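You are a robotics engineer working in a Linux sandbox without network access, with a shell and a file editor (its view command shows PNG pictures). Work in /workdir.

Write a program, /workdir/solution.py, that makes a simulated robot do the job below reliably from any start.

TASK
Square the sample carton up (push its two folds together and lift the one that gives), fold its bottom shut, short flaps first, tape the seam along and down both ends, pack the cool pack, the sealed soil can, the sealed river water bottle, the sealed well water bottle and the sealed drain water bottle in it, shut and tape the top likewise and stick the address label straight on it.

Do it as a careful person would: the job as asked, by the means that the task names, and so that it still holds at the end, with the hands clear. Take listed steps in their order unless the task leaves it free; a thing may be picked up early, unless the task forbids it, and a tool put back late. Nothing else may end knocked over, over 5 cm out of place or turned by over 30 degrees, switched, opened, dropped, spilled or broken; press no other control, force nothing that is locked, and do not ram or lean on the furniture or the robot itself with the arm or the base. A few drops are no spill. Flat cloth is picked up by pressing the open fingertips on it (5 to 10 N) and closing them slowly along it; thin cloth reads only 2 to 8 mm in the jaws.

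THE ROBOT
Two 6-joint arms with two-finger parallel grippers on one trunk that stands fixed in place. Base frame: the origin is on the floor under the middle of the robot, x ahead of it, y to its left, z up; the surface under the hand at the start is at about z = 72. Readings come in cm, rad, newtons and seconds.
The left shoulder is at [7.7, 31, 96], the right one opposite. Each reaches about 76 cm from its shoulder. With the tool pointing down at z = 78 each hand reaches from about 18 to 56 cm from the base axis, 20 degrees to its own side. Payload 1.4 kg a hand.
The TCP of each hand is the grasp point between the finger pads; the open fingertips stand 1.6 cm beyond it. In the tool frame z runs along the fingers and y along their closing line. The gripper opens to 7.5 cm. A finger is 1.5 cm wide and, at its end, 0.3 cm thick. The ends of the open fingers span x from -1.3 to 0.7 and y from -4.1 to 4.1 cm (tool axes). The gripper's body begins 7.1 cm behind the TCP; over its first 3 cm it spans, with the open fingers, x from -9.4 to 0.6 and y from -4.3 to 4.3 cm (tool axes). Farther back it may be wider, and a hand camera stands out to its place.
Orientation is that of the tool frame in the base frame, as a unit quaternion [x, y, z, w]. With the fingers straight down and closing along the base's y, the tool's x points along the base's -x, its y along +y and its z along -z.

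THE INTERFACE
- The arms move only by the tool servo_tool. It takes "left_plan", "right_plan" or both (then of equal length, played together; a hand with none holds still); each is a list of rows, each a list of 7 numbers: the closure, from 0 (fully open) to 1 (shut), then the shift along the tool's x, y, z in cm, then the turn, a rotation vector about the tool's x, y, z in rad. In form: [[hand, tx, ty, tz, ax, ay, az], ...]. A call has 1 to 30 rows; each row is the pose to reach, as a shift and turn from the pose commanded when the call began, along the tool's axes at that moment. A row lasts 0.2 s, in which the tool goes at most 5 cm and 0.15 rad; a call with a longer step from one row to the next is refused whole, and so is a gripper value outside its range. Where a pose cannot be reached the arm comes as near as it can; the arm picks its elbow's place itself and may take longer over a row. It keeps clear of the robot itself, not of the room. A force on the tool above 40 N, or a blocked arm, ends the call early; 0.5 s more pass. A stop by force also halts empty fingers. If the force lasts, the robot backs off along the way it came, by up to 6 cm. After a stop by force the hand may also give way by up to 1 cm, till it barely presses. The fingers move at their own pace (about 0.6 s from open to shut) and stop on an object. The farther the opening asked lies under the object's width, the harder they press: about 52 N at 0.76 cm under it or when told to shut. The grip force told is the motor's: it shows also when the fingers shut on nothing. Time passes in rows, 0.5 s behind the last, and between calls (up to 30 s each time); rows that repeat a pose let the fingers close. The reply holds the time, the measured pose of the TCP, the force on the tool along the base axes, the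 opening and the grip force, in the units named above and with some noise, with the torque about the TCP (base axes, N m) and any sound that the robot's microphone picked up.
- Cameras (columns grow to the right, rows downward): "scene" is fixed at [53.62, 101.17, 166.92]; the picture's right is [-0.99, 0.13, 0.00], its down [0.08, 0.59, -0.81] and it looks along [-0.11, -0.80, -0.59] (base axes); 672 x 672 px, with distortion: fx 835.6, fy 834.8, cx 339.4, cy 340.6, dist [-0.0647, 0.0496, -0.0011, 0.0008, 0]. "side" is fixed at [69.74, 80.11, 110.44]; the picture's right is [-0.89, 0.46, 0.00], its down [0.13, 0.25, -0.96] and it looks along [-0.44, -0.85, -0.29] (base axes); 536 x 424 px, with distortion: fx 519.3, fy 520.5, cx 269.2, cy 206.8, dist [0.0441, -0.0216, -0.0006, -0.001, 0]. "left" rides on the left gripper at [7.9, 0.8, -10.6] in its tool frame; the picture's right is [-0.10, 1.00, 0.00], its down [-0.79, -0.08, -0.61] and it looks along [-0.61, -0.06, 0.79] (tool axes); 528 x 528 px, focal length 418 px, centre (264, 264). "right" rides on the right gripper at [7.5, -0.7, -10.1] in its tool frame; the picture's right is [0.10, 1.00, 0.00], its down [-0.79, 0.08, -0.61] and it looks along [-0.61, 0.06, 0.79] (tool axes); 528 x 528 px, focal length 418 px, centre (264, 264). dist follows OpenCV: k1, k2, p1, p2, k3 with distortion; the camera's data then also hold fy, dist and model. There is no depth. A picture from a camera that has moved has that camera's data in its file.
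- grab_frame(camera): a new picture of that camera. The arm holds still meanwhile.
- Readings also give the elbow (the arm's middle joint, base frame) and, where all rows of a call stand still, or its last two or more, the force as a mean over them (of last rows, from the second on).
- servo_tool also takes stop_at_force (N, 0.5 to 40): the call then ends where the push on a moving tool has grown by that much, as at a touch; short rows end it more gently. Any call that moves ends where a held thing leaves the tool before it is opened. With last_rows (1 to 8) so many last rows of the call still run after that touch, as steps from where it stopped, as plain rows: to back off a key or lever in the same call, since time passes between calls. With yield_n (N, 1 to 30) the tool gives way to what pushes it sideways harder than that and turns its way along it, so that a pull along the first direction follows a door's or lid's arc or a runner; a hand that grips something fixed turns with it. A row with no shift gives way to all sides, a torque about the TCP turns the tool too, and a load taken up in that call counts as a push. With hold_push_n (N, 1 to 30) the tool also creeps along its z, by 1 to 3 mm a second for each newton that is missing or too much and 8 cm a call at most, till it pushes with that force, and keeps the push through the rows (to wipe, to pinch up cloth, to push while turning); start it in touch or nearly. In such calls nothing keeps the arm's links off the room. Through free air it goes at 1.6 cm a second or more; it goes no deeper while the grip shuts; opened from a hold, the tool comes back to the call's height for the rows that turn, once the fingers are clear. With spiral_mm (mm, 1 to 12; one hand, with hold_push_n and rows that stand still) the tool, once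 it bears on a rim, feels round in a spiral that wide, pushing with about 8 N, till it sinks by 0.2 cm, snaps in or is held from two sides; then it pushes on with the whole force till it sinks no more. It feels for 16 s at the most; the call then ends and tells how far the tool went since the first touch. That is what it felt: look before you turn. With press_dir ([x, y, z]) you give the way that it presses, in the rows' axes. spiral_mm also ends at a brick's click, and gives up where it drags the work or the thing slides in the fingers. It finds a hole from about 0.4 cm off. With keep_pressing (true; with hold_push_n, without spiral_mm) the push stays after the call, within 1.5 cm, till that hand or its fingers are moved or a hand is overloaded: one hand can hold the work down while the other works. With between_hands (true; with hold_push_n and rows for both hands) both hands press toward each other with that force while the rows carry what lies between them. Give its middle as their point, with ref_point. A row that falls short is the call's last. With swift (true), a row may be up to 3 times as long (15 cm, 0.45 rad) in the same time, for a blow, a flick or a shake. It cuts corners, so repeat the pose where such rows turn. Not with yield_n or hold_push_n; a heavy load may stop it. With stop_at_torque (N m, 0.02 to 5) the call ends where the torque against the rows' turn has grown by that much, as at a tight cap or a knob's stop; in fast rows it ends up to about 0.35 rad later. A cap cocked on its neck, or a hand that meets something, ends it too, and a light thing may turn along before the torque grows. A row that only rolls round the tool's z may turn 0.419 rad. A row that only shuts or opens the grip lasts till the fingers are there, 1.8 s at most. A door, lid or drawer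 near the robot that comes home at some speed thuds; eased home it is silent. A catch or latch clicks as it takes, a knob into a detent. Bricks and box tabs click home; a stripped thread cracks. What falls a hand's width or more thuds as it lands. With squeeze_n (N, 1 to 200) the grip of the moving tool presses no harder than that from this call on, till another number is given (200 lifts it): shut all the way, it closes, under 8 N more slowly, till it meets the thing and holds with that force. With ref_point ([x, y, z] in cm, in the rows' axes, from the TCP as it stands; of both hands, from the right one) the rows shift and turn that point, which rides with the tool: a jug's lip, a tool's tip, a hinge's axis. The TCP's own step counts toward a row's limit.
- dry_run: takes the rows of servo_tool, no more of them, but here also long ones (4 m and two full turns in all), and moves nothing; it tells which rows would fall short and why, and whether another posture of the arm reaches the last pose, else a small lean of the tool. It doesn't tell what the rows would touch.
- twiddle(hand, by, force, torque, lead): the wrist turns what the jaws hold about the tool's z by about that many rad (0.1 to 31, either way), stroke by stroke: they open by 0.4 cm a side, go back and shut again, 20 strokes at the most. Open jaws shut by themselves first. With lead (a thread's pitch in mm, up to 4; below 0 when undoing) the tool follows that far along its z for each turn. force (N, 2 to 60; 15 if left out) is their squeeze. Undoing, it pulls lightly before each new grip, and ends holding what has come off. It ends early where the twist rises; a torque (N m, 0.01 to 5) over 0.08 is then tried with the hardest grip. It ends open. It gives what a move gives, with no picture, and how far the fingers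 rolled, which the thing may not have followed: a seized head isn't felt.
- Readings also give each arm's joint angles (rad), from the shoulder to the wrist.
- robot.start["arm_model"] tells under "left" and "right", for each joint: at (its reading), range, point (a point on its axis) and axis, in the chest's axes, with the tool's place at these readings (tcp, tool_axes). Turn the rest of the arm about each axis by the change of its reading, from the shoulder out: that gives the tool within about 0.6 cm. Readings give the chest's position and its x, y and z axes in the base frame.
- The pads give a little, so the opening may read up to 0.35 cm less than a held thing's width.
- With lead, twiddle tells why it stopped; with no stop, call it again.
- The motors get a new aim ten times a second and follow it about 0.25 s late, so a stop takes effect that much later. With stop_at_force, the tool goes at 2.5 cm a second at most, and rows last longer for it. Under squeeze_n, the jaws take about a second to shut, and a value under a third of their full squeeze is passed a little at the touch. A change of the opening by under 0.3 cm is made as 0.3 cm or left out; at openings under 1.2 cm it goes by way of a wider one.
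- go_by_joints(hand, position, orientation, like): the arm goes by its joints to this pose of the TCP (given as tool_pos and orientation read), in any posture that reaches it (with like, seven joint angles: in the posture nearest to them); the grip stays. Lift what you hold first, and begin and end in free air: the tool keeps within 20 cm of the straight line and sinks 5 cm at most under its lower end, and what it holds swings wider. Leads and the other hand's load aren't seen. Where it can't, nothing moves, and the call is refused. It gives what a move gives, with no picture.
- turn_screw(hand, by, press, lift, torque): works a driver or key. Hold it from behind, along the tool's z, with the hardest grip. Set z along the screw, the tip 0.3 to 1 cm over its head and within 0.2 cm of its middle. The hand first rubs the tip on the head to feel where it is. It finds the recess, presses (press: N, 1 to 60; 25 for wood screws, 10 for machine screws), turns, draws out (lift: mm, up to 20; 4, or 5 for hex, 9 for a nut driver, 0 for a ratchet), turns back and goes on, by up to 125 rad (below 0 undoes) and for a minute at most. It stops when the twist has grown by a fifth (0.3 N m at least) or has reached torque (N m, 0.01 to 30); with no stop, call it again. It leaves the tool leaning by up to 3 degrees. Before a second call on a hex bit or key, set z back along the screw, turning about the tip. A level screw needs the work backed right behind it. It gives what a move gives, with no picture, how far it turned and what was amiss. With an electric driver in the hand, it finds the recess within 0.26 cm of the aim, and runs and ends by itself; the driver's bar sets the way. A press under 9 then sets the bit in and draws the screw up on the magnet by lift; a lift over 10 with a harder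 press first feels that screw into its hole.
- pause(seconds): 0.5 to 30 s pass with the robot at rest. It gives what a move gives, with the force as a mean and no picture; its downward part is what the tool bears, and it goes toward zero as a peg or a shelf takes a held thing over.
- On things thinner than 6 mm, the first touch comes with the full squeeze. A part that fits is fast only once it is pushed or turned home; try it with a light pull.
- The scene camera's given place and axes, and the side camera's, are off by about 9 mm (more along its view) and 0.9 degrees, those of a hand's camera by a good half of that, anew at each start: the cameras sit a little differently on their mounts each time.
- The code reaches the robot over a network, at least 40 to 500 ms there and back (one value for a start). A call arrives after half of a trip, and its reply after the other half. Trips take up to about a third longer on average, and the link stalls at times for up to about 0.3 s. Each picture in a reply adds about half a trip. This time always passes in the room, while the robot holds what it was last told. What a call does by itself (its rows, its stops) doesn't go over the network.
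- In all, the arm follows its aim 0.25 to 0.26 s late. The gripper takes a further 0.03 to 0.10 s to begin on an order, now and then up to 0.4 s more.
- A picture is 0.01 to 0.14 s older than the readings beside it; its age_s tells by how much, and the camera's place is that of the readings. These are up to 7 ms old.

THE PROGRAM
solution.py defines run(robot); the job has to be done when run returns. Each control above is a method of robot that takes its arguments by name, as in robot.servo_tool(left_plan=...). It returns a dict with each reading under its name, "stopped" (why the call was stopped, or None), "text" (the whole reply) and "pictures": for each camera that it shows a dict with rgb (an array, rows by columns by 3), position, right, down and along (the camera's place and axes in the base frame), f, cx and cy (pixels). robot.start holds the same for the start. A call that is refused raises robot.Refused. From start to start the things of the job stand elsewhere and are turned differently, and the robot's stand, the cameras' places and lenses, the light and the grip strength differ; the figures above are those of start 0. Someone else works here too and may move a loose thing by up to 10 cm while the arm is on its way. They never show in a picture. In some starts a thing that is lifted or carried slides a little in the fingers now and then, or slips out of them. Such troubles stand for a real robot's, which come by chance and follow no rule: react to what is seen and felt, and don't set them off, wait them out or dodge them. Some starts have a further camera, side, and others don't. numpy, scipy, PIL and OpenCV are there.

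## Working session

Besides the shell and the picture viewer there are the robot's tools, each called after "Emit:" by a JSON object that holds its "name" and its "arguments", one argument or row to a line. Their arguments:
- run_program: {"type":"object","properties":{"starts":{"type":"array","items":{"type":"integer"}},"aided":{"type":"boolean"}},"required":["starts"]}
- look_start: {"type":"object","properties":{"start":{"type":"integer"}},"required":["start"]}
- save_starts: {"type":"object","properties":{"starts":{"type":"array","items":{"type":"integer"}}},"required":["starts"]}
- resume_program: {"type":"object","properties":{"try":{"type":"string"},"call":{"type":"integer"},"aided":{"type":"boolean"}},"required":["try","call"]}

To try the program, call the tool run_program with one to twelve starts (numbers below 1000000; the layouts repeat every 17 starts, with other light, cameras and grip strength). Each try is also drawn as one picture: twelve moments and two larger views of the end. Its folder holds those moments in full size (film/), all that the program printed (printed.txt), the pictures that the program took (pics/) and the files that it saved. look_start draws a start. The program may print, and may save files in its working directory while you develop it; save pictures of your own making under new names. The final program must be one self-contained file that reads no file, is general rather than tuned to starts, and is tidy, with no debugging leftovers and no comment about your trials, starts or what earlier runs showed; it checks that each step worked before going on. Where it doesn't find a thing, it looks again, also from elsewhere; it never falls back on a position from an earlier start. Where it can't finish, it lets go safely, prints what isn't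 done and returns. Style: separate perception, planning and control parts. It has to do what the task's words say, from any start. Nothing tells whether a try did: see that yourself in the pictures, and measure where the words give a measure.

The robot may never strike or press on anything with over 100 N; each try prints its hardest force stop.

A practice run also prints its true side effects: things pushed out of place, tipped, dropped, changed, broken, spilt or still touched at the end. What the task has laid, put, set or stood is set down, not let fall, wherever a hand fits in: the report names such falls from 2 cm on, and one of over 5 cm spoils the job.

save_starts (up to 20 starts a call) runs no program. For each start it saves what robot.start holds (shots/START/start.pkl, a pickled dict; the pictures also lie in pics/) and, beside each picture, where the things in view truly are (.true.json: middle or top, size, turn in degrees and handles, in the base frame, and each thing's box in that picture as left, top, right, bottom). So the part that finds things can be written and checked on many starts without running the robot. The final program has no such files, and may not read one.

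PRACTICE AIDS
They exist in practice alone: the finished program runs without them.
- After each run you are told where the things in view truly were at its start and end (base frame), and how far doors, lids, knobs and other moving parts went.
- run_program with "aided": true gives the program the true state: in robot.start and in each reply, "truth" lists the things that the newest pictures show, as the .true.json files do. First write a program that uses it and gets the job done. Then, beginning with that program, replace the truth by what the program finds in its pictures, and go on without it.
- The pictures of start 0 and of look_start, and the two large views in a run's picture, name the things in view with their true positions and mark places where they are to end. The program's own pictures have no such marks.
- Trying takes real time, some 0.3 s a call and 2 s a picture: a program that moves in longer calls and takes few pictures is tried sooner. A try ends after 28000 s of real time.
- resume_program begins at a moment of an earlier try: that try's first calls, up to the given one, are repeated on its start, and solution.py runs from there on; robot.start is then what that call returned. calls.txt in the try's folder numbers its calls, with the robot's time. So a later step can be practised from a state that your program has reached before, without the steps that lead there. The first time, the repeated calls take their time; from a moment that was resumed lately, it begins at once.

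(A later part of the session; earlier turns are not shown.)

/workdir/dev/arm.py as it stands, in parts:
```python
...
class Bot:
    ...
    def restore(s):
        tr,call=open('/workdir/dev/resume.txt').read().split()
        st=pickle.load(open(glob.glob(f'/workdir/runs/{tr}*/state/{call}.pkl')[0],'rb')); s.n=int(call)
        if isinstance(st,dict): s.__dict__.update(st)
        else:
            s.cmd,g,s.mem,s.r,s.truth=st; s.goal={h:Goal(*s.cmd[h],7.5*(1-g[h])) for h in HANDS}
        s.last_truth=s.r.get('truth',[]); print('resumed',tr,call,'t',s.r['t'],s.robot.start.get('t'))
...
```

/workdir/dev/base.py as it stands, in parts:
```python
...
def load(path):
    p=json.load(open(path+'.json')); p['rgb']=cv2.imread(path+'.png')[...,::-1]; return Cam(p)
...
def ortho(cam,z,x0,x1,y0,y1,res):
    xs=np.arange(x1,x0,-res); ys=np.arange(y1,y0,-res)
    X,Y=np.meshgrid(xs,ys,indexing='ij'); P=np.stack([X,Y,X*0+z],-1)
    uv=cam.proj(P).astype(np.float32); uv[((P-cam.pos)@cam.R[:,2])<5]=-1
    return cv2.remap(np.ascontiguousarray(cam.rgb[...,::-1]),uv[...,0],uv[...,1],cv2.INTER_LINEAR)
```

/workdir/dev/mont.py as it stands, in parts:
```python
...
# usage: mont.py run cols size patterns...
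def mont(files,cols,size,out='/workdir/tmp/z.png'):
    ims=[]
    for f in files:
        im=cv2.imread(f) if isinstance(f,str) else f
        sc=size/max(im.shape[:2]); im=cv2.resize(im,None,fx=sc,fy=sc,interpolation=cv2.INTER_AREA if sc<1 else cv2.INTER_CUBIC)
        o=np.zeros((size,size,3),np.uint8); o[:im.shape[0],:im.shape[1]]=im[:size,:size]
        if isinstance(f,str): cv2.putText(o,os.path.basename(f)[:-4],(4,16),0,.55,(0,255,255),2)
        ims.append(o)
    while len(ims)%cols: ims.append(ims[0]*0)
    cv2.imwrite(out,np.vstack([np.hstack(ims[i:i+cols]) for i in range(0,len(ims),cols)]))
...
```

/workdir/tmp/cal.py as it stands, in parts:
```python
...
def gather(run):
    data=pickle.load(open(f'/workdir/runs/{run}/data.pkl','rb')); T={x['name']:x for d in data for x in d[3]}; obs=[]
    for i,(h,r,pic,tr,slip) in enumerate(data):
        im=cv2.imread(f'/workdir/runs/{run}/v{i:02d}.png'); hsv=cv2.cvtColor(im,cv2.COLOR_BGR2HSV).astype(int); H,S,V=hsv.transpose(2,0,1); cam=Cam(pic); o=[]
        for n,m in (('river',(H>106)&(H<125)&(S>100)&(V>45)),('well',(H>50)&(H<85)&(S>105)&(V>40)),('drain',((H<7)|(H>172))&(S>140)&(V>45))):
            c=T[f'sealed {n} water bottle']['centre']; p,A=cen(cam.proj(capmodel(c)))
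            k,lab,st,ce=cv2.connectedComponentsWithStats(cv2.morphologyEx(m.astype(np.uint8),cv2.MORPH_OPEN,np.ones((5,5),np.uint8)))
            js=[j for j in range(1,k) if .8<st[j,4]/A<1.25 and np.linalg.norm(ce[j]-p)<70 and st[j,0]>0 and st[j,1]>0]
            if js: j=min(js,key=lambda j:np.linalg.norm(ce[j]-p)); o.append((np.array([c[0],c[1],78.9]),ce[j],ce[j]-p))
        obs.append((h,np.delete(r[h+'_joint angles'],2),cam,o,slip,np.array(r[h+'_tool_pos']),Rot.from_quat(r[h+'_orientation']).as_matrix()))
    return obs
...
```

Emit:
{"name": "run_program", "arguments": {
  "starts": [10,11,12,13,14,15,16,8],
  "aided": true
}}

```text
start 10: the program ran to its end; ended at 125 s after 45 calls; force stops 0; side effects: none; picture: runs/053_start10/film.png
truly, at the start (base frame, cm): sample carton middle [32.7, 1.3, 72.2], turned -129.0 degrees; cool pack middle [57.2, 12.3, 73.2], turned 104.0 degrees; sample carton inside top [29.3, 4.1, 80.3], turned -129.0 degrees; sealed soil can middle [56.0, 30.0, 73.6], turned 163.0 degrees; sealed river water bottle middle [67.8, 25.4, 75.8], turned -154.0 degrees; sealed well water bottle middle [50.9, 24.3, 75.8], turned 56.0 degrees; sealed drain water bottle middle [76.7, 12.3, 75.8], turned 37.0 degrees; address label middle [65.0, -4.2, 79.5], turned -162.0 degrees; sample carton back wall middle [22.7, -11.1, 73.1], turned to 178.0 degrees (shut 90.0, open 0.0); sample carton back bottom flap middle [15.6, -5.4, 73.1], turned to 0.0 degrees (shut 90.0, open 0.0); sample carton back top flap middle [29.8, -16.8, 73.1], turned to 0.0 degrees (shut 90.0, open 0.0); sample carton left wall middle [34.9, 4.1, 72.8], turned to 2.0 degrees (shut 90.0, open 0.0); sample carton front bottom flap middle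 [25.6, 7.1, 72.2], turned to 0.0 degrees (shut 90.0, open 0.0); sample carton front top flap middle [39.9, -4.4, 72.2], turned to 0.0 degrees (shut 90.0, open 0.0); sample carton left bottom flap middle [28.1, 9.6, 72.8], turned to 0.0 degrees (shut 90.0, open 0.0); sample carton left top flap middle [41.8, -1.4, 72.8], turned to 0.0 degrees (shut 90.0, open 0.0)
truly, at the end (base frame, cm): sample carton middle [32.7, 1.3, 72.2], turned -129.0 degrees; cool pack middle [57.2, 12.3, 73.2], turned 104.0 degrees; sample carton inside top [29.3, 4.1, 80.3], turned -129.0 degrees; sealed soil can middle [56.0, 30.0, 73.6], turned 163.0 degrees; sealed river water bottle middle [67.8, 25.4, 75.8], turned -154.0 degrees; sealed well water bottle middle [50.9, 24.3, 75.8], turned 56.0 degrees; sealed drain water bottle middle [76.7, 12.3, 75.8], turned 37.0 degrees; address label middle [65.0, -4.2, 79.5], turned -162.0 degrees; sample carton left top flap middle [41.8, -1.4, 72.8], turned to 0.0 degrees (shut 90.0, open 0.0); sample carton front top flap middle [39.9, -4.4, 72.2], turned to 0.0 degrees (shut 90.0, open 0.0); sample carton left wall middle [34.9, 4.1, 72.8], turned to 2.0 degrees (shut 90.0, open 0.0); label feeder middle [65.8, -6.6, 75.7], turned -162.0 degrees; sample carton back top flap middle [29.8, -16.8, 73.1], turned to 0.0 degrees (shut 90.0, open 0.0); sample carton left bottom flap middle [28.1, 9.6, 72.8], turned to 0.0 degrees (shut 90.0, open 0.0); sample carton back wall middle [22.7, -11.1, 73.1], turned to 178.0 degrees (shut 90.0, open 0.0); sample carton front bottom flap middle [25.6, 7.1, 72.2], turned to 0.0 degrees (shut 90.0, open 0.0)
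truly, parts that move: sample carton back wall turns from 90 (shut) to 0 (open) degrees: 178 at the start, 178 to 178 on the way, 178 at the end; sample carton back bottom flap turns from 90 (shut) to 0 (open) degrees: 0 at the start, 0 to 0 on the way, 0 at the end; sample carton back top flap turns from 90 (shut) to 0 (open) degrees: 0 at the start, 0 to 0 on the way, 0 at the end; sample carton left wall turns from 90 (shut) to 0 (open) degrees: 2 at the start, 2 to 2 on the way, 2 at the end; sample carton front bottom flap turns from 90 (shut) to 0 (open) degrees: 0 at the start, 0 to 0 on the way, 0 at the end; sample carton front top flap turns from 90 (shut) to 0 (open) degrees: 0 at the start, 0 to 0 on the way, 0 at the end; sample carton left bottom flap turns from 90 (shut) to 0 (open) degrees: 0 at the start, 0 to 0 on the way, 0 at the end; sample carton left top flap turns from 90 (shut) to 0 (open) degrees: 0 at the start, 0 to 0 on the way, 0 at the end

start 11: the program ran to its end; ended at 117 s after 49 calls; force stops 0; side effects: none; picture: runs/053_start11/film.png
truly, at the start (base frame, cm): sample carton middle [24.1, -18.0, 72.2], turned -130.0 degrees; cool pack middle [38.6, -0.6, 73.2], turned -144.0 degrees; sample carton inside top [20.6, -15.1, 80.3], turned -130.0 degrees; sealed soil can middle [51.6, 17.7, 73.6], turned 56.0 degrees; sealed river water bottle middle [35.0, 6.8, 75.8], turned -157.0 degrees; sealed well water bottle middle [37.0, 16.1, 75.8], turned -50.0 degrees; sealed drain water bottle middle [48.5, -13.4, 75.8], turned 138.0 degrees; address label middle [55.1, 6.1, 79.5], turned -159.0 degrees; sample carton left top flap middle [33.0, -20.9, 72.8], turned to 0.0 degrees (shut 90.0, open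 0.0); sample carton front top flap middle [31.0, -23.8, 72.2], turned to 0.0 degrees (shut 90.0, open 0.0); sample carton left wall middle [26.3, -15.3, 72.8], turned to 2.0 degrees (shut 90.0, open 0.0); sample carton back top flap middle [20.7, -36.1, 73.1], turned to 0.0 degrees (shut 90.0, open 0.0); sample carton back wall middle [13.7, -30.2, 73.1], turned to 178.0 degrees (shut 90.0, open 0.0); sample carton left bottom flap middle [19.6, -9.6, 72.8], turned to 0.0 degrees (shut 90.0, open 0.0); sample carton front bottom flap middle [17.1, -12.1, 72.2], turned to 0.0 degrees (shut 90.0, open 0.0); sample carton back bottom flap middle [6.8, -24.3, 73.1], turned to 0.0 degrees (shut 90.0, open 0.0)
truly, at the end (base frame, cm): sample carton middle [24.1, -18.0, 72.2], turned -130.0 degrees; cool pack middle [38.6, -0.6, 73.2], turned -144.0 degrees; sample carton inside top [20.6, -15.1, 80.3], turned -130.0 degrees; sealed soil can middle [51.6, 17.7, 73.6], turned 56.0 degrees; sealed river water bottle middle [35.0, 6.8, 75.8], turned -157.0 degrees; sealed well water bottle middle [37.0, 16.1, 75.8], turned -50.0 degrees; sealed drain water bottle middle [48.5, -13.4, 75.8], turned 138.0 degrees; address label middle [55.1, 6.1, 79.5], turned -159.0 degrees; sample carton left wall middle [26.3, -15.3, 72.8], turned to 2.0 degrees (shut 90.0, open 0.0); sample carton left bottom flap middle [19.6, -9.6, 72.8], turned to 0.0 degrees (shut 90.0, open 0.0); sample carton left top flap middle [33.0, -20.9, 72.8], turned to 0.0 degrees (shut 90.0, open 0.0); sample carton front bottom flap middle [17.1, -12.1, 72.2], turned to 0.0 degrees (shut 90.0, open 0.0); sample carton front top flap middle [31.0, -23.8, 72.2], turned to 0.0 degrees (shut 90.0, open 0.0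)
truly, parts that move: sample carton left top flap turns from 90 (shut) to 0 (open) degrees: 0 at the start, 0 to 0 on the way, 0 at the end; sample carton front top flap turns from 90 (shut) to 0 (open) degrees: 0 at the start, 0 to 0 on the way, 0 at the end; sample carton left wall turns from 90 (shut) to 0 (open) degrees: 2 at the start, 2 to 2 on the way, 2 at the end; sample carton back top flap turns from 90 (shut) to 0 (open) degrees: 0 at the start, 0 to 0 on the way, 0 at the end; sample carton back wall turns from 90 (shut) to 0 (open) degrees: 178 at the start, 178 to 178 on the way, 178 at the end; sample carton left bottom flap turns from 90 (shut) to 0 (open) degrees: 0 at the start, 0 to 0 on the way, 0 at the end; sample carton front bottom flap turns from 90 (shut) to 0 (open) degrees: 0 at the start, 0 to 0 on the way, 0 at the end; sample carton back bottom flap turns from 90 (shut) to 0 (open) degrees: 0 at the start, 0 to 0 on the way, 0 at the end

start 12: the program ran to its end; ended at 94 s after 44 calls; force stops 0; side effects: none; picture: runs/053_start12/film.png
truly, at the start (base frame, cm): sample carton middle [40.5, -7.4, 72.2], turned -156.0 degrees; cool pack middle [53.7, 4.9, 73.2], turned -45.0 degrees; sample carton inside top [38.7, -3.3, 80.3], turned -156.0 degrees; sealed soil can middle [57.4, 33.5, 73.6], turned 19.0 degrees; sealed river water bottle middle [62.1, 23.1, 75.8], turned -84.0 degrees; sealed well water bottle middle [43.4, 17.2, 75.8], turned 102.0 degrees; sealed drain water bottle middle [66.7, 16.2, 75.8], turned -12.0 degrees; address label middle [69.5, 0.9, 79.5], turned -128.0 degrees; sample carton back bottom flap middle [22.2, -5.5, 73.1], turned to 0.0 degrees (shut 90.0, open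 0.0); sample carton back wall middle [25.9, -13.8, 73.1], turned to 178.0 degrees (shut 90.0, open 0.0); sample carton right bottom flap middle [19.1, -7.3, 72.5], turned to -0.0 degrees (shut 90.0, open 0.0); sample carton front bottom flap middle [36.8, 1.0, 72.2], turned to 0.0 degrees (shut 90.0, open 0.0); sample carton back top flap middle [29.5, -22.2, 73.1], turned to 0.0 degrees (shut 90.0, open 0.0); sample carton left bottom flap middle [40.2, 2.0, 72.8], turned to 0.0 degrees (shut 90.0, open 0.0); sample carton left wall middle [43.7, -6.0, 72.8], turned to 2.0 degrees (shut 90.0, open 0.0); sample carton front top flap middle [44.2, -15.8, 72.2], turned to 0.0 degrees (shut 90.0, open 0.0)
truly, at the end (base frame, cm): sample carton middle [40.5, -7.4, 72.2], turned -156.0 degrees; cool pack middle [53.7, 4.9, 73.2], turned -45.0 degrees; sample carton inside top [38.7, -3.3, 80.3], turned -156.0 degrees; sealed soil can middle [57.4, 33.5, 73.6], turned 19.0 degrees; sealed river water bottle middle [62.1, 23.1, 75.8], turned -84.0 degrees; sealed well water bottle middle [43.4, 17.2, 75.8], turned 102.0 degrees; sealed drain water bottle middle [66.7, 16.2, 75.8], turned -12.0 degrees; address label middle [69.5, 0.9, 79.5], turned -128.0 degrees; sample carton left bottom flap middle [40.2, 2.0, 72.8], turned to 0.0 degrees (shut 90.0, open 0.0); sample carton front bottom flap middle [36.8, 1.0, 72.2], turned to 0.0 degrees (shut 90.0, open 0.0); sample carton back bottom flap middle [22.2, -5.5, 73.1], turned to 0.0 degrees (shut 90.0, open 0.0); sample carton right bottom flap middle [19.1, -7.3, 72.5], turned to -0.0 degrees (shut 90.0, open 0.0); sample carton left wall middle [43.7, -6.0, 72.8], turned to 2.0 degrees (shut 90.0, open 0.0)
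truly, parts that move: sample carton back bottom flap turns from 90 (shut) to 0 (open) degrees: 0 at the start, 0 to 0 on the way, 0 at the end; sample carton back wall turns from 90 (shut) to 0 (open) degrees: 178 at the start, 178 to 178 on the way, 178 at the end; sample carton right bottom flap turns from 90 (shut) to 0 (open) degrees: -0 at the start, -0 to -0 on the way, -0 at the end; sample carton front bottom flap turns from 90 (shut) to 0 (open) degrees: 0 at the start, 0 to 0 on the way, 0 at the end; sample carton back top flap turns from 90 (shut) to 0 (open) degrees: 0 at the start, 0 to 0 on the way, 0 at the end; sample carton left bottom flap turns from 90 (shut) to 0 (open) degrees: 0 at the start, 0 to 0 on the way, 0 at the end; sample carton left wall turns from 90 (shut) to 0 (open) degrees: 2 at the start, 2 to 2 on the way, 2 at the end; sample carton front top flap turns from 90 (shut) to 0 (open) degrees: 0 at the start, 0 to 0 on the way, 0 at the end

start 13: the program ran to its end; ended at 115 s after 46 calls; force stops 0; side effects: none; picture: runs/053_start13/film.png
truly, at the start (base frame, cm): sample carton middle [31.7, -10.8, 72.2], turned -141.0 degrees; cool pack middle [55.3, 1.4, 73.2], turned 131.0 degrees; sample carton inside top [28.9, -7.3, 80.3], turned -141.0 degrees; sealed soil can middle [67.9, 5.7, 73.6], turned -47.0 degrees; sealed river water bottle middle [56.0, 13.1, 75.8], turned 147.0 degrees; sealed well water bottle middle [43.2, 4.4, 75.8], turned 36.0 degrees; sealed drain water bottle middle [62.4, 9.9, 75.8], turned -55.0 degrees; address label middle [62.9, -14.1, 79.5], turned -115.0 degrees; sample carton left wall middle [34.5, -8.6, 72.8], turned to 2.0 degrees (shut 90.0, open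 0.0); sample carton left bottom flap middle [29.0, -1.8, 72.8], turned to 0.0 degrees (shut 90.0, open 0.0); sample carton left top flap middle [39.9, -15.4, 72.8], turned to 0.0 degrees (shut 90.0, open 0.0); sample carton front bottom flap middle [26.0, -3.7, 72.2], turned to 0.0 degrees (shut 90.0, open 0.0); sample carton front top flap middle [37.4, -17.9, 72.2], turned to 0.0 degrees (shut 90.0, open 0.0); sample carton back wall middle [19.2, -20.8, 73.1], turned to 178.0 degrees (shut 90.0, open 0.0); sample carton back bottom flap middle [13.5, -13.7, 73.1], turned to 0.0 degrees (shut 90.0, open 0.0); sample carton back top flap middle [25.0, -27.9, 73.1], turned to 0.0 degrees (shut 90.0, open 0.0)
truly, at the end (base frame, cm): sample carton middle [31.7, -10.8, 72.2], turned -141.0 degrees; cool pack middle [55.3, 1.4, 73.2], turned 131.0 degrees; sample carton inside top [28.9, -7.3, 80.3], turned -141.0 degrees; sealed soil can middle [67.9, 5.7, 73.6], turned -47.0 degrees; sealed river water bottle middle [56.0, 13.1, 75.8], turned 147.0 degrees; sealed well water bottle middle [43.2, 4.4, 75.8], turned 36.0 degrees; sealed drain water bottle middle [62.4, 9.9, 75.8], turned -55.0 degrees; address label middle [62.9, -14.1, 79.5], turned -115.0 degrees; sample carton left wall middle [34.5, -8.6, 72.8], turned to 2.0 degrees (shut 90.0, open 0.0); sample carton left top flap middle [39.9, -15.4, 72.8], turned to 0.0 degrees (shut 90.0, open 0.0); sample carton left bottom flap middle [29.0, -1.8, 72.8], turned to 0.0 degrees (shut 90.0, open 0.0); sample carton front top flap middle [37.4, -17.9, 72.2], turned to 0.0 degrees (shut 90.0, open 0.0); sample carton back wall middle [19.2, -20.8, 73.1], turned to 178.0 degrees (shut 90.0, open 0.0); sample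 carton front bottom flap middle [26.0, -3.7, 72.2], turned to 0.0 degrees (shut 90.0, open 0.0); sample carton back top flap middle [25.0, -27.9, 73.1], turned to 0.0 degrees (shut 90.0, open 0.0); sample carton back bottom flap middle [13.5, -13.7, 73.1], turned to 0.0 degrees (shut 90.0, open 0.0)
truly, parts that move: sample carton left wall turns from 90 (shut) to 0 (open) degrees: 2 at the start, 2 to 2 on the way, 2 at the end; sample carton left bottom flap turns from 90 (shut) to 0 (open) degrees: 0 at the start, 0 to 0 on the way, 0 at the end; sample carton left top flap turns from 90 (shut) to 0 (open) degrees: 0 at the start, 0 to 0 on the way, 0 at the end; sample carton front bottom flap turns from 90 (shut) to 0 (open) degrees: 0 at the start, 0 to 0 on the way, 0 at the end; sample carton front top flap turns from 90 (shut) to 0 (open) degrees: 0 at the start, 0 to 0 on the way, 0 at the end; sample carton back wall turns from 90 (shut) to 0 (open) degrees: 178 at the start, 178 to 178 on the way, 178 at the end; sample carton back bottom flap turns from 90 (shut) to 0 (open) degrees: 0 at the start, 0 to 0 on the way, 0 at the end; sample carton back top flap turns from 90 (shut) to 0 (open) degrees: 0 at the start, 0 to 0 on the way, 0 at the end

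start 14: the program ran to its end; ended at 116 s after 45 calls; force stops 0; side effects: none; picture: runs/053_start14/film.png
truly, at the start (base frame, cm): sample carton middle [40.2, -4.4, 72.2], turned -128.0 degrees; cool pack middle [51.7, 11.2, 73.2], turned -14.0 degrees; sample carton inside top [36.7, -1.7, 80.3], turned -128.0 degrees; sealed soil can middle [66.8, 9.0, 73.6], turned 129.0 degrees; sealed river water bottle middle [61.5, 3.1, 75.8], turned -127.0 degrees; sealed well water bottle middle [69.4, 21.5, 75.8], turned 56.0 degrees; sealed drain water bottle middle [60.2, 20.8, 75.8], turned -73.0 degrees; address label middle [67.0, -9.7, 79.5], turned -141.0 degrees; sample carton back wall middle [30.3, -17.0, 73.1], turned to 178.0 degrees (shut 90.0, open 0.0); sample carton back bottom flap middle [23.1, -11.4, 73.1], turned to 0.0 degrees (shut 90.0, open 0.0); sample carton back top flap middle [37.5, -22.7, 73.1], turned to 0.0 degrees (shut 90.0, open 0.0); sample carton front bottom flap middle [33.0, 1.2, 72.2], turned to 0.0 degrees (shut 90.0, open 0.0); sample carton left wall middle [42.3, -1.7, 72.8], turned to 2.0 degrees (shut 90.0, open 0.0); sample carton left bottom flap middle [35.4, 3.7, 72.8], turned to 0.0 degrees (shut 90.0, open 0.0); sample carton front top flap middle [47.4, -10.1, 72.2], turned to 0.0 degrees (shut 90.0, open 0.0); sample carton left top flap middle [49.2, -7.1, 72.8], turned to 0.0 degrees (shut 90.0, open 0.0)
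truly, at the end (base frame, cm): sample carton middle [40.2, -4.4, 72.2], turned -128.0 degrees; cool pack middle [51.7, 11.2, 73.2], turned -14.0 degrees; sample carton inside top [36.7, -1.7, 80.3], turned -128.0 degrees; sealed soil can middle [66.8, 9.0, 73.6], turned 129.0 degrees; sealed river water bottle middle [61.5, 3.1, 75.8], turned -127.0 degrees; sealed well water bottle middle [69.4, 21.5, 75.8], turned 56.0 degrees; sealed drain water bottle middle [60.2, 20.8, 75.8], turned -73.0 degrees; address label middle [67.0, -9.7, 79.5], turned -141.0 degrees; sample carton left wall middle [42.3, -1.7, 72.8], turned to 2.0 degrees (shut 90.0, open 0.0); sample carton left top flap middle [49.2, -7.1, 72.8], turned to 0.0 degrees (shut 90.0, open 0.0); sample carton front top flap middle [47.4, -10.1, 72.2], turned to 0.0 degrees (shut 90.0, open 0.0); sample carton back wall middle [30.3, -17.0, 73.1], turned to 178.0 degrees (shut 90.0, open 0.0); sample carton left bottom flap middle [35.4, 3.7, 72.8], turned to 0.0 degrees (shut 90.0, open 0.0); sample carton back top flap middle [37.5, -22.7, 73.1], turned to 0.0 degrees (shut 90.0, open 0.0); sample carton front bottom flap middle [33.0, 1.2, 72.2], turned to 0.0 degrees (shut 90.0, open 0.0); sample carton back bottom flap middle [23.1, -11.4, 73.1], turned to 0.0 degrees (shut 90.0, open 0.0)
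truly, parts that move: sample carton back wall turns from 90 (shut) to 0 (open) degrees: 178 at the start, 178 to 178 on the way, 178 at the end; sample carton back bottom flap turns from 90 (shut) to 0 (open) degrees: 0 at the start, 0 to 0 on the way, 0 at the end; sample carton back top flap turns from 90 (shut) to 0 (open) degrees: 0 at the start, 0 to 0 on the way, 0 at the end; sample carton front bottom flap turns from 90 (shut) to 0 (open) degrees: 0 at the start, 0 to 0 on the way, 0 at the end; sample carton left wall turns from 90 (shut) to 0 (open) degrees: 2 at the start, 2 to 2 on the way, 2 at the end; sample carton left bottom flap turns from 90 (shut) to 0 (open) degrees: 0 at the start, 0 to 0 on the way, 0 at the end; sample carton front top flap turns from 90 (shut) to 0 (open) degrees: 0 at the start, 0 to 0 on the way, 0 at the end; sample carton left top flap turns from 90 (shut) to 0 (open) degrees: 0 at the start, 0 to 0 on the way, 0 at the end

start 15: the program ran to its end; ended at 116 s after 47 calls; force stops 0; side effects: none; picture: runs/053_start15/film.png
truly, at the start (base frame, cm): sample carton middle [38.5, -16.0, 72.2], turned -67.0 degrees; cool pack middle [34.3, 7.4, 73.2], turned 65.0 degrees; sample carton inside top [34.4, -17.8, 80.3], turned -67.0 degrees; sealed soil can middle [42.1, 24.3, 73.6], turned -70.0 degrees; sealed river water bottle middle [46.1, 14.8, 75.8], turned -150.0 degrees; sealed well water bottle middle [63.7, -3.8, 75.8], turned 99.0 degrees; sealed drain water bottle middle [34.1, 22.6, 75.8], turned 4.0 degrees; address label middle [58.9, 14.7, 79.5], turned -91.0 degrees; sample carton left bottom flap middle [29.1, -16.3, 72.8], turned to 0.0 degrees (shut 90.0, open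 0.0); sample carton front bottom flap middle [30.1, -19.7, 72.2], turned to 0.0 degrees (shut 90.0, open 0.0); sample carton left wall middle [37.1, -12.8, 72.8], turned to 2.0 degrees (shut 90.0, open 0.0); sample carton left top flap middle [45.2, -9.3, 72.8], turned to 0.0 degrees (shut 90.0, open 0.0); sample carton front top flap middle [46.9, -12.4, 72.2], turned to 0.0 degrees (shut 90.0, open 0.0); sample carton back bottom flap middle [36.5, -34.3, 73.1], turned to 0.0 degrees (shut 90.0, open 0.0); sample carton back wall middle [44.9, -30.7, 73.1], turned to 178.0 degrees (shut 90.0, open 0.0); sample carton right bottom flap middle [38.3, -37.4, 72.5], turned to -0.0 degrees (shut 90.0, open 0.0)
truly, at the end (base frame, cm): cool pack middle [34.3, 7.4, 73.2], turned 65.0 degrees; sample carton inside top [34.4, -17.8, 80.3], turned -67.0 degrees; sealed soil can middle [42.1, 24.3, 73.6], turned -70.0 degrees; sealed river water bottle middle [46.1, 14.8, 75.8], turned -150.0 degrees; sealed well water bottle middle [63.7, -3.8, 75.8], turned 99.0 degrees; sealed drain water bottle middle [34.1, 22.6, 75.8], turned 4.0 degrees; address label middle [58.9, 14.7, 79.5], turned -91.0 degrees; sample carton left top flap middle [45.2, -9.3, 72.8], turned to 0.0 degrees (shut 90.0, open 0.0); sample carton front top flap middle [46.9, -12.4, 72.2], turned to 0.0 degrees (shut 90.0, open 0.0); sample carton left wall middle [37.1, -12.8, 72.8], turned to 2.0 degrees (shut 90.0, open 0.0); sample carton back top flap middle [53.3, -27.1, 73.1], turned to 0.0 degrees (shut 90.0, open 0.0); sample carton left bottom flap middle [29.1, -16.3, 72.8], turned to 0.0 degrees (shut 90.0, open 0.0); sample carton back wall middle [44.9, -30.7, 73.1], turned to 178.0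 degrees (shut 90.0, open 0.0); sample carton front bottom flap middle [30.1, -19.7, 72.2], turned to 0.0 degrees (shut 90.0, open 0.0); sample carton right top flap middle [54.3, -30.5, 72.5], turned to -0.0 degrees (shut 90.0, open 0.0); sample carton right wall middle [46.3, -34.0, 72.5], turned to 2.0 degrees (shut 90.0, open 0.0)
truly, parts that move: sample carton left bottom flap turns from 90 (shut) to 0 (open) degrees: 0 at the start, 0 to 0 on the way, 0 at the end; sample carton front bottom flap turns from 90 (shut) to 0 (open) degrees: 0 at the start, 0 to 0 on the way, 0 at the end; sample carton left wall turns from 90 (shut) to 0 (open) degrees: 2 at the start, 2 to 2 on the way, 2 at the end; sample carton left top flap turns from 90 (shut) to 0 (open) degrees: 0 at the start, 0 to 0 on the way, 0 at the end; sample carton front top flap turns from 90 (shut) to 0 (open) degrees: 0 at the start, 0 to 0 on the way, 0 at the end; sample carton back bottom flap turns from 90 (shut) to 0 (open) degrees: 0 at the start, 0 to 0 on the way, 0 at the end; sample carton back wall turns from 90 (shut) to 0 (open) degrees: 178 at the start, 178 to 178 on the way, 178 at the end; sample carton right bottom flap turns from 90 (shut) to 0 (open) degrees: -0 at the start, -0 to -0 on the way, -0 at the end

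start 16: the program ran to its end; ended at 100 s after 44 calls; force stops 0; side effects: none; picture: runs/053_start16/film.png
truly, at the start (base frame, cm): sample carton middle [32.5, -26.8, 72.2], turned -164.0 degrees; cool pack middle [40.4, -4.4, 73.2], turned -159.0 degrees; sample carton inside top [31.3, -22.5, 80.3], turned -164.0 degrees; sealed soil can middle [58.6, 8.6, 73.6], turned -2.0 degrees; sealed river water bottle middle [53.4, -2.9, 75.8], turned -11.0 degrees; sealed well water bottle middle [48.3, 11.4, 75.8], turned 51.0 degrees; sealed drain water bottle middle [65.2, 0.4, 75.8], turned 105.0 degrees; address label middle [58.2, -15.4, 79.5], turned -120.0 degrees; sample carton left wall middle [35.9, -25.8, 72.8], turned to 2.0 degrees (shut 90.0, open 0.0); sample carton left bottom flap middle [33.6, -17.4, 72.8], turned to 0.0 degrees (shut 90.0, open 0.0); sample carton front bottom flap middle [30.1, -18.0, 72.2], turned to 0.0 degrees (shut 90.0, open 0.0); sample carton left top flap middle [38.3, -34.3, 72.8], turned to 0.0 degrees (shut 90.0, open 0.0); sample carton front top flap middle [35.0, -35.6, 72.2], turned to 0.0 degrees (shut 90.0, open 0.0); sample carton back wall middle [17.1, -31.1, 73.1], turned to 178.0 degrees (shut 90.0, open 0.0); sample carton back bottom flap middle [14.7, -22.3, 73.1], turned to 0.0 degrees (shut 90.0, open 0.0); sample carton back top flap middle [19.6, -39.9, 73.1], turned to 0.0 degrees (shut 90.0, open 0.0)
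truly, at the end (base frame, cm): sample carton middle [32.5, -26.8, 72.2], turned -164.0 degrees; cool pack middle [40.4, -4.4, 73.2], turned -159.0 degrees; sample carton inside top [31.3, -22.5, 80.3], turned -164.0 degrees; sealed soil can middle [58.6, 8.6, 73.6], turned -2.0 degrees; sealed river water bottle middle [53.4, -2.9, 75.8], turned -11.0 degrees; sealed well water bottle middle [48.3, 11.4, 75.8], turned 51.0 degrees; sealed drain water bottle middle [65.2, 0.4, 75.8], turned 105.0 degrees; address label middle [58.2, -15.4, 79.5], turned -120.0 degrees; label feeder middle [60.4, -16.7, 75.7], turned -120.0 degrees; sample carton left bottom flap middle [33.6, -17.4, 72.8], turned to 0.0 degrees (shut 90.0, open 0.0); sample carton front bottom flap middle [30.1, -18.0, 72.2], turned to 0.0 degrees (shut 90.0, open 0.0)
truly, parts that move: sample carton left wall turns from 90 (shut) to 0 (open) degrees: 2 at the start, 2 to 2 on the way, 2 at the end; sample carton left bottom flap turns from 90 (shut) to 0 (open) degrees: 0 at the start, 0 to 0 on the way, 0 at the end; sample carton front bottom flap turns from 90 (shut) to 0 (open) degrees: 0 at the start, 0 to 0 on the way, 0 at the end; sample carton left top flap turns from 90 (shut) to 0 (open) degrees: 0 at the start, 0 to 0 on the way, 0 at the end; sample carton front top flap turns from 90 (shut) to 0 (open) degrees: 0 at the start, 0 to 0 on the way, 0 at the end; sample carton back wall turns from 90 (shut) to 0 (open) degrees: 178 at the start, 178 to 178 on the way, 178 at the end; sample carton back bottom flap turns from 90 (shut) to 0 (open) degrees: 0 at the start, 0 to 0 on the way, 0 at the end; sample carton back top flap turns from 90 (shut) to 0 (open) degrees: 0 at the start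, 0 to 0 on the way, 0 at the end

start 8: the program ran to its end; ended at 101 s after 44 calls; force stops 0; side effects: none; picture: runs/053_start8/film.png
truly, at the start (base frame, cm): sample carton middle [33.1, -17.5, 72.2], turned -135.0 degrees; cool pack middle [44.6, -4.0, 73.2], turned -26.0 degrees; sample carton inside top [29.9, -14.4, 80.3], turned -135.0 degrees; sealed soil can middle [56.5, 21.6, 73.6], turned -83.0 degrees; sealed river water bottle middle [69.4, 1.2, 75.8], turned -135.0 degrees; sealed well water bottle middle [52.5, -15.4, 75.8], turned 141.0 degrees; sealed drain water bottle middle [66.1, 10.2, 75.8], turned -12.0 degrees; address label middle [61.7, -6.6, 79.5], turned -135.0 degrees; sample carton left wall middle [35.6, -15.1, 72.8], turned to 2.0 degrees (shut 90.0, open 0.0); sample carton left bottom flap middle [29.4, -8.9, 72.8], turned to 0.0 degrees (shut 90.0, open 0.0); sample carton front bottom flap middle [26.6, -11.1, 72.2], turned to 0.0 degrees (shut 90.0, open 0.0); sample carton left top flap middle [41.8, -21.2, 72.8], turned to 0.0 degrees (shut 90.0, open 0.0); sample carton back wall middle [21.8, -28.8, 73.1], turned to 178.0 degrees (shut 90.0, open 0.0); sample carton back bottom flap middle [15.3, -22.4, 73.1], turned to 0.0 degrees (shut 90.0, open 0.0); sample carton front top flap middle [39.5, -24.0, 72.2], turned to 0.0 degrees (shut 90.0, open 0.0); sample carton back top flap middle [28.2, -35.3, 73.1], turned to 0.0 degrees (shut 90.0, open 0.0)
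truly, at the end (base frame, cm): sample carton middle [33.1, -17.5, 72.2], turned -135.0 degrees; cool pack middle [44.6, -4.0, 73.2], turned -26.0 degrees; sample carton inside top [29.9, -14.4, 80.3], turned -135.0 degrees; sealed soil can middle [56.5, 21.6, 73.6], turned -83.0 degrees; sealed river water bottle middle [69.4, 1.2, 75.8], turned -135.0 degrees; sealed well water bottle middle [52.5, -15.4, 75.8], turned 141.0 degrees; sealed drain water bottle middle [66.1, 10.2, 75.8], turned -12.0 degrees; address label middle [61.7, -6.6, 79.5], turned -135.0 degrees; sample carton left bottom flap middle [29.4, -8.9, 72.8], turned to 0.0 degrees (shut 90.0, open 0.0); sample carton left wall middle [35.6, -15.1, 72.8], turned to 2.0 degrees (shut 90.0, open 0.0); sample carton front bottom flap middle [26.6, -11.1, 72.2], turned to 0.0 degrees (shut 90.0, open 0.0); label feeder middle [63.6, -8.4, 75.7], turned -135.0 degrees; sample carton left top flap middle [41.8, -21.2, 72.8], turned to 0.0 degrees (shut 90.0, open 0.0); sample carton front top flap middle [39.5, -24.0, 72.2], turned to 0.0 degrees (shut 90.0, open 0.0)
truly, parts that move: sample carton left wall turns from 90 (shut) to 0 (open) degrees: 2 at the start, 2 to 2 on the way, 2 at the end; sample carton left bottom flap turns from 90 (shut) to 0 (open) degrees: 0 at the start, 0 to 0 on the way, 0 at the end; sample carton front bottom flap turns from 90 (shut) to 0 (open) degrees: 0 at the start, 0 to 0 on the way, 0 at the end; sample carton left top flap turns from 90 (shut) to 0 (open) degrees: 0 at the start, 0 to 0 on the way, 0 at the end; sample carton back wall turns from 90 (shut) to 0 (open) degrees: 178 at the start, 178 to 178 on the way, 178 at the end; sample carton back bottom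 flap turns from 90 (shut) to 0 (open) degrees: 0 at the start, 0 to 0 on the way, 0 at the end; sample carton front top flap turns from 90 (shut) to 0 (open) degrees: 0 at the start, 0 to 0 on the way, 0 at the end; sample carton back top flap turns from 90 (shut) to 0 (open) degrees: 0 at the start, 0 to 0 on the way, 0 at the end
```

```bash
cd /workdir
cat > tmp/maps.py <<'E'
import sys; sys.path.insert(0,'/workdir/dev')
from arm import *
def mp(i,res=.27):
    d=glob.glob(f'/workdir/runs/05[23]_start{i}')[0]; data,sc,T=pickle.load(open(d+'/data.pkl','rb')); acc=None
    for k,(h,r,pic,tr,slip,tag) in enumerate(data):
        if tag!='survey': continue
        im=cv2.imread(f'{d}/v{k:02d}.png')[...,::-1].copy(); cv2.fillPoly(im,[np.int32([[264,205],[150,330],[95,430],[0,430],[0,528],[528,528],[528,430],[435,430],[380,330]])],(0,0,0))
        c=Cam({**pic,'rgb':im}); o=ortho(c,72,-15,95,-85,70,res); m=(o.min(-1)>0)
        acc=o if acc is None else np.where((m&((acc.min(-1)==0)|(k%2==0)&(k==2)))[...,None],o,acc)
    px=lambda p:(int((70-p[1])/res),int((95-p[0])/res))
    cv2.rectangle(acc,px((15.7,43.3)),px((-8,-43.3)),(0,255,255),1)
    for x in range(0,100,20): cv2.line(acc,px((x,70)),px((x,67)),(255,255,255)); cv2.putText(acc,str(x),px((x,66)),0,.35,(255,255,255))
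    for y in range(-80,70,20): cv2.putText(acc,str(y),px((-12,y)),0,.35,(255,255,255))
    cv2.putText(acc,str(i),(30,25),0,.8,(0,255,255),2)
    print(i,*[f"{k}:{T[k]['centre'][:2]},{T[k]['yaw']}" for k in T if not any(n in k for n in ('carton ','bottle','can','cool','label')) and k!='carton' or 'leaflet' in k])
    return acc
ims=[mp(int(a)) for a in sys.argv[1:]]
while len(ims)%3: ims.append(ims[0]*0)
cv2.imwrite('/workdir/tmp/z.png',np.vstack([np.hstack(ims[i:i+3]) for i in range(0,len(ims),3)]))
E
python3 tmp/maps.py 0 1 2 3 4 5 6 7 9
```

```text
0 carton leaflet:[31.6, -64.1],-135.0 red tape gun:[4.7, -50.8],-35.0
1 carton leaflet:[28.6, -58.8],-135.0 red tape gun:[1.1, -47.2],-35.0
2 carton leaflet:[37.5, -64.5],-134.0 red tape gun:[11.7, -50.8],-35.0
3 carton leaflet:[28.0, -60.6],-135.0 red tape gun:[1.1, -47.2],-35.0
4 carton leaflet:[31.1, -64.2],-134.0 red tape gun:[8.2, -47.2],-35.0
5 carton leaflet:[28.9, -60.5],-134.0 red tape gun:[1.1, -47.2],-35.0
6 red tape gun:[18.8, -43.7],-35.0 carton leaflet:[46.1, -56.6],-138.0
7 red tape gun:[44.2, -27.6],10.0 vial carrier:[46.8, -71.5],-87.0 collection vial:[32.8, -63.5],-90.0 vial holder:[32.8, -73.5],-90.0
9 collection vial:[37.8, -76.5],-90.0 vial holder:[37.8, -78.5],-90.0 red tape gun:[49.2, -32.6],10.0
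```

View /workdir/tmp/z.png

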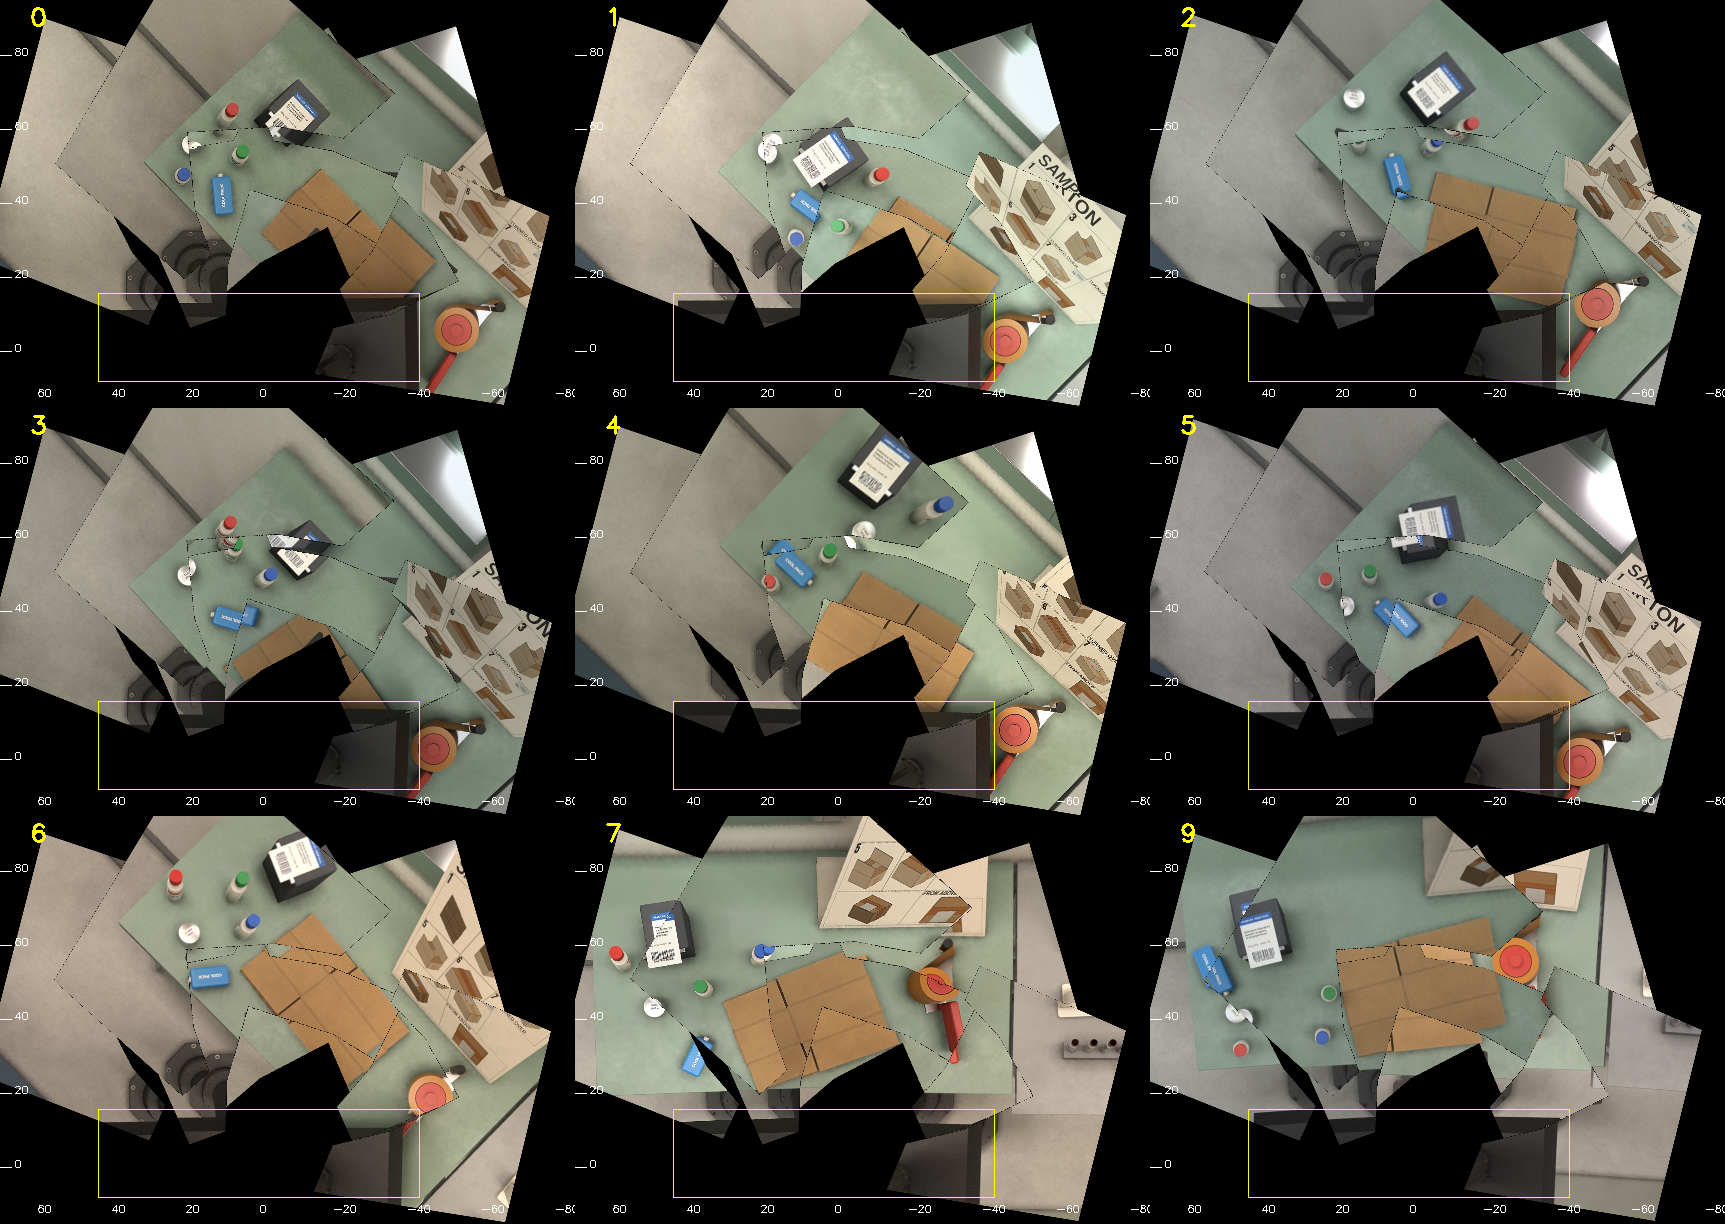

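```bash
cd /workdir; python3 tmp/maps.py 10 11 12 13 14 15 16 8 | cut -c1-200; python3 - <<'E'
import pickle,glob
T=pickle.load(open('/workdir/runs/052_start1/data.pkl','rb'))[2]; print(T['carton leaflet'],T['red tape gun'])
import cv2,numpy as np
ims=[cv2.resize(cv2.imread(glob.glob(f'/workdir/runs/05[23]_start{s}/{n}.png')[0]),(440,440),interpolation=cv2.INTER_AREA) for n in ('v01','scene') for s in (1,10,12,0)]
cv2.imwrite('/workdir/tmp/z2.png',np.vstack([np.hstack(ims[:4]),np.hstack(ims[4:])]))
E
```

```text
10 carton leaflet:[36.3, -51.6],-135.0 red tape gun:[11.7, -36.6],-35.0
11 carton leaflet:[24.9, -64.4],-136.0 red tape gun:[-2.4, -50.8],-35.0
12 carton leaflet:[38.9, -49.1],-136.0 red tape gun:[11.7, -36.6],-35.0
13 carton leaflet:[36.5, -59.3],-137.0 red tape gun:[8.2, -47.2],-35.0
14 red tape gun:[15.3, -47.2],-35.0 carton leaflet:[46.8, -56.1],-133.0
15 red tape gun:[49.2, -57.6],10.0
16 carton leaflet:[31.6, -71.2],-135.0 red tape gun:[4.7, -57.8],-35.0
8 carton leaflet:[31.6, -64.1],-135.0 red tape gun:[4.7, -50.8],-35.0
{'name': 'carton leaflet', 'centre': [28.6, -58.8, 85.3], 'size': [42.0, 19.3, 26.5], 'yaw': -135.0, 'tilt': 0, 'foot_top_z': [72.0, 98.5]} {'name': 'red tape gun', 'centre': [1.1, -47.2, 74.9], 'size': [30.7, 12.5, 5.8], 'yaw': -35.0, 'tilt': 0, 'foot_top_z': [72.0, 77.8], 'handles': [[-7.5, -43.3, 74.9]]}
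```

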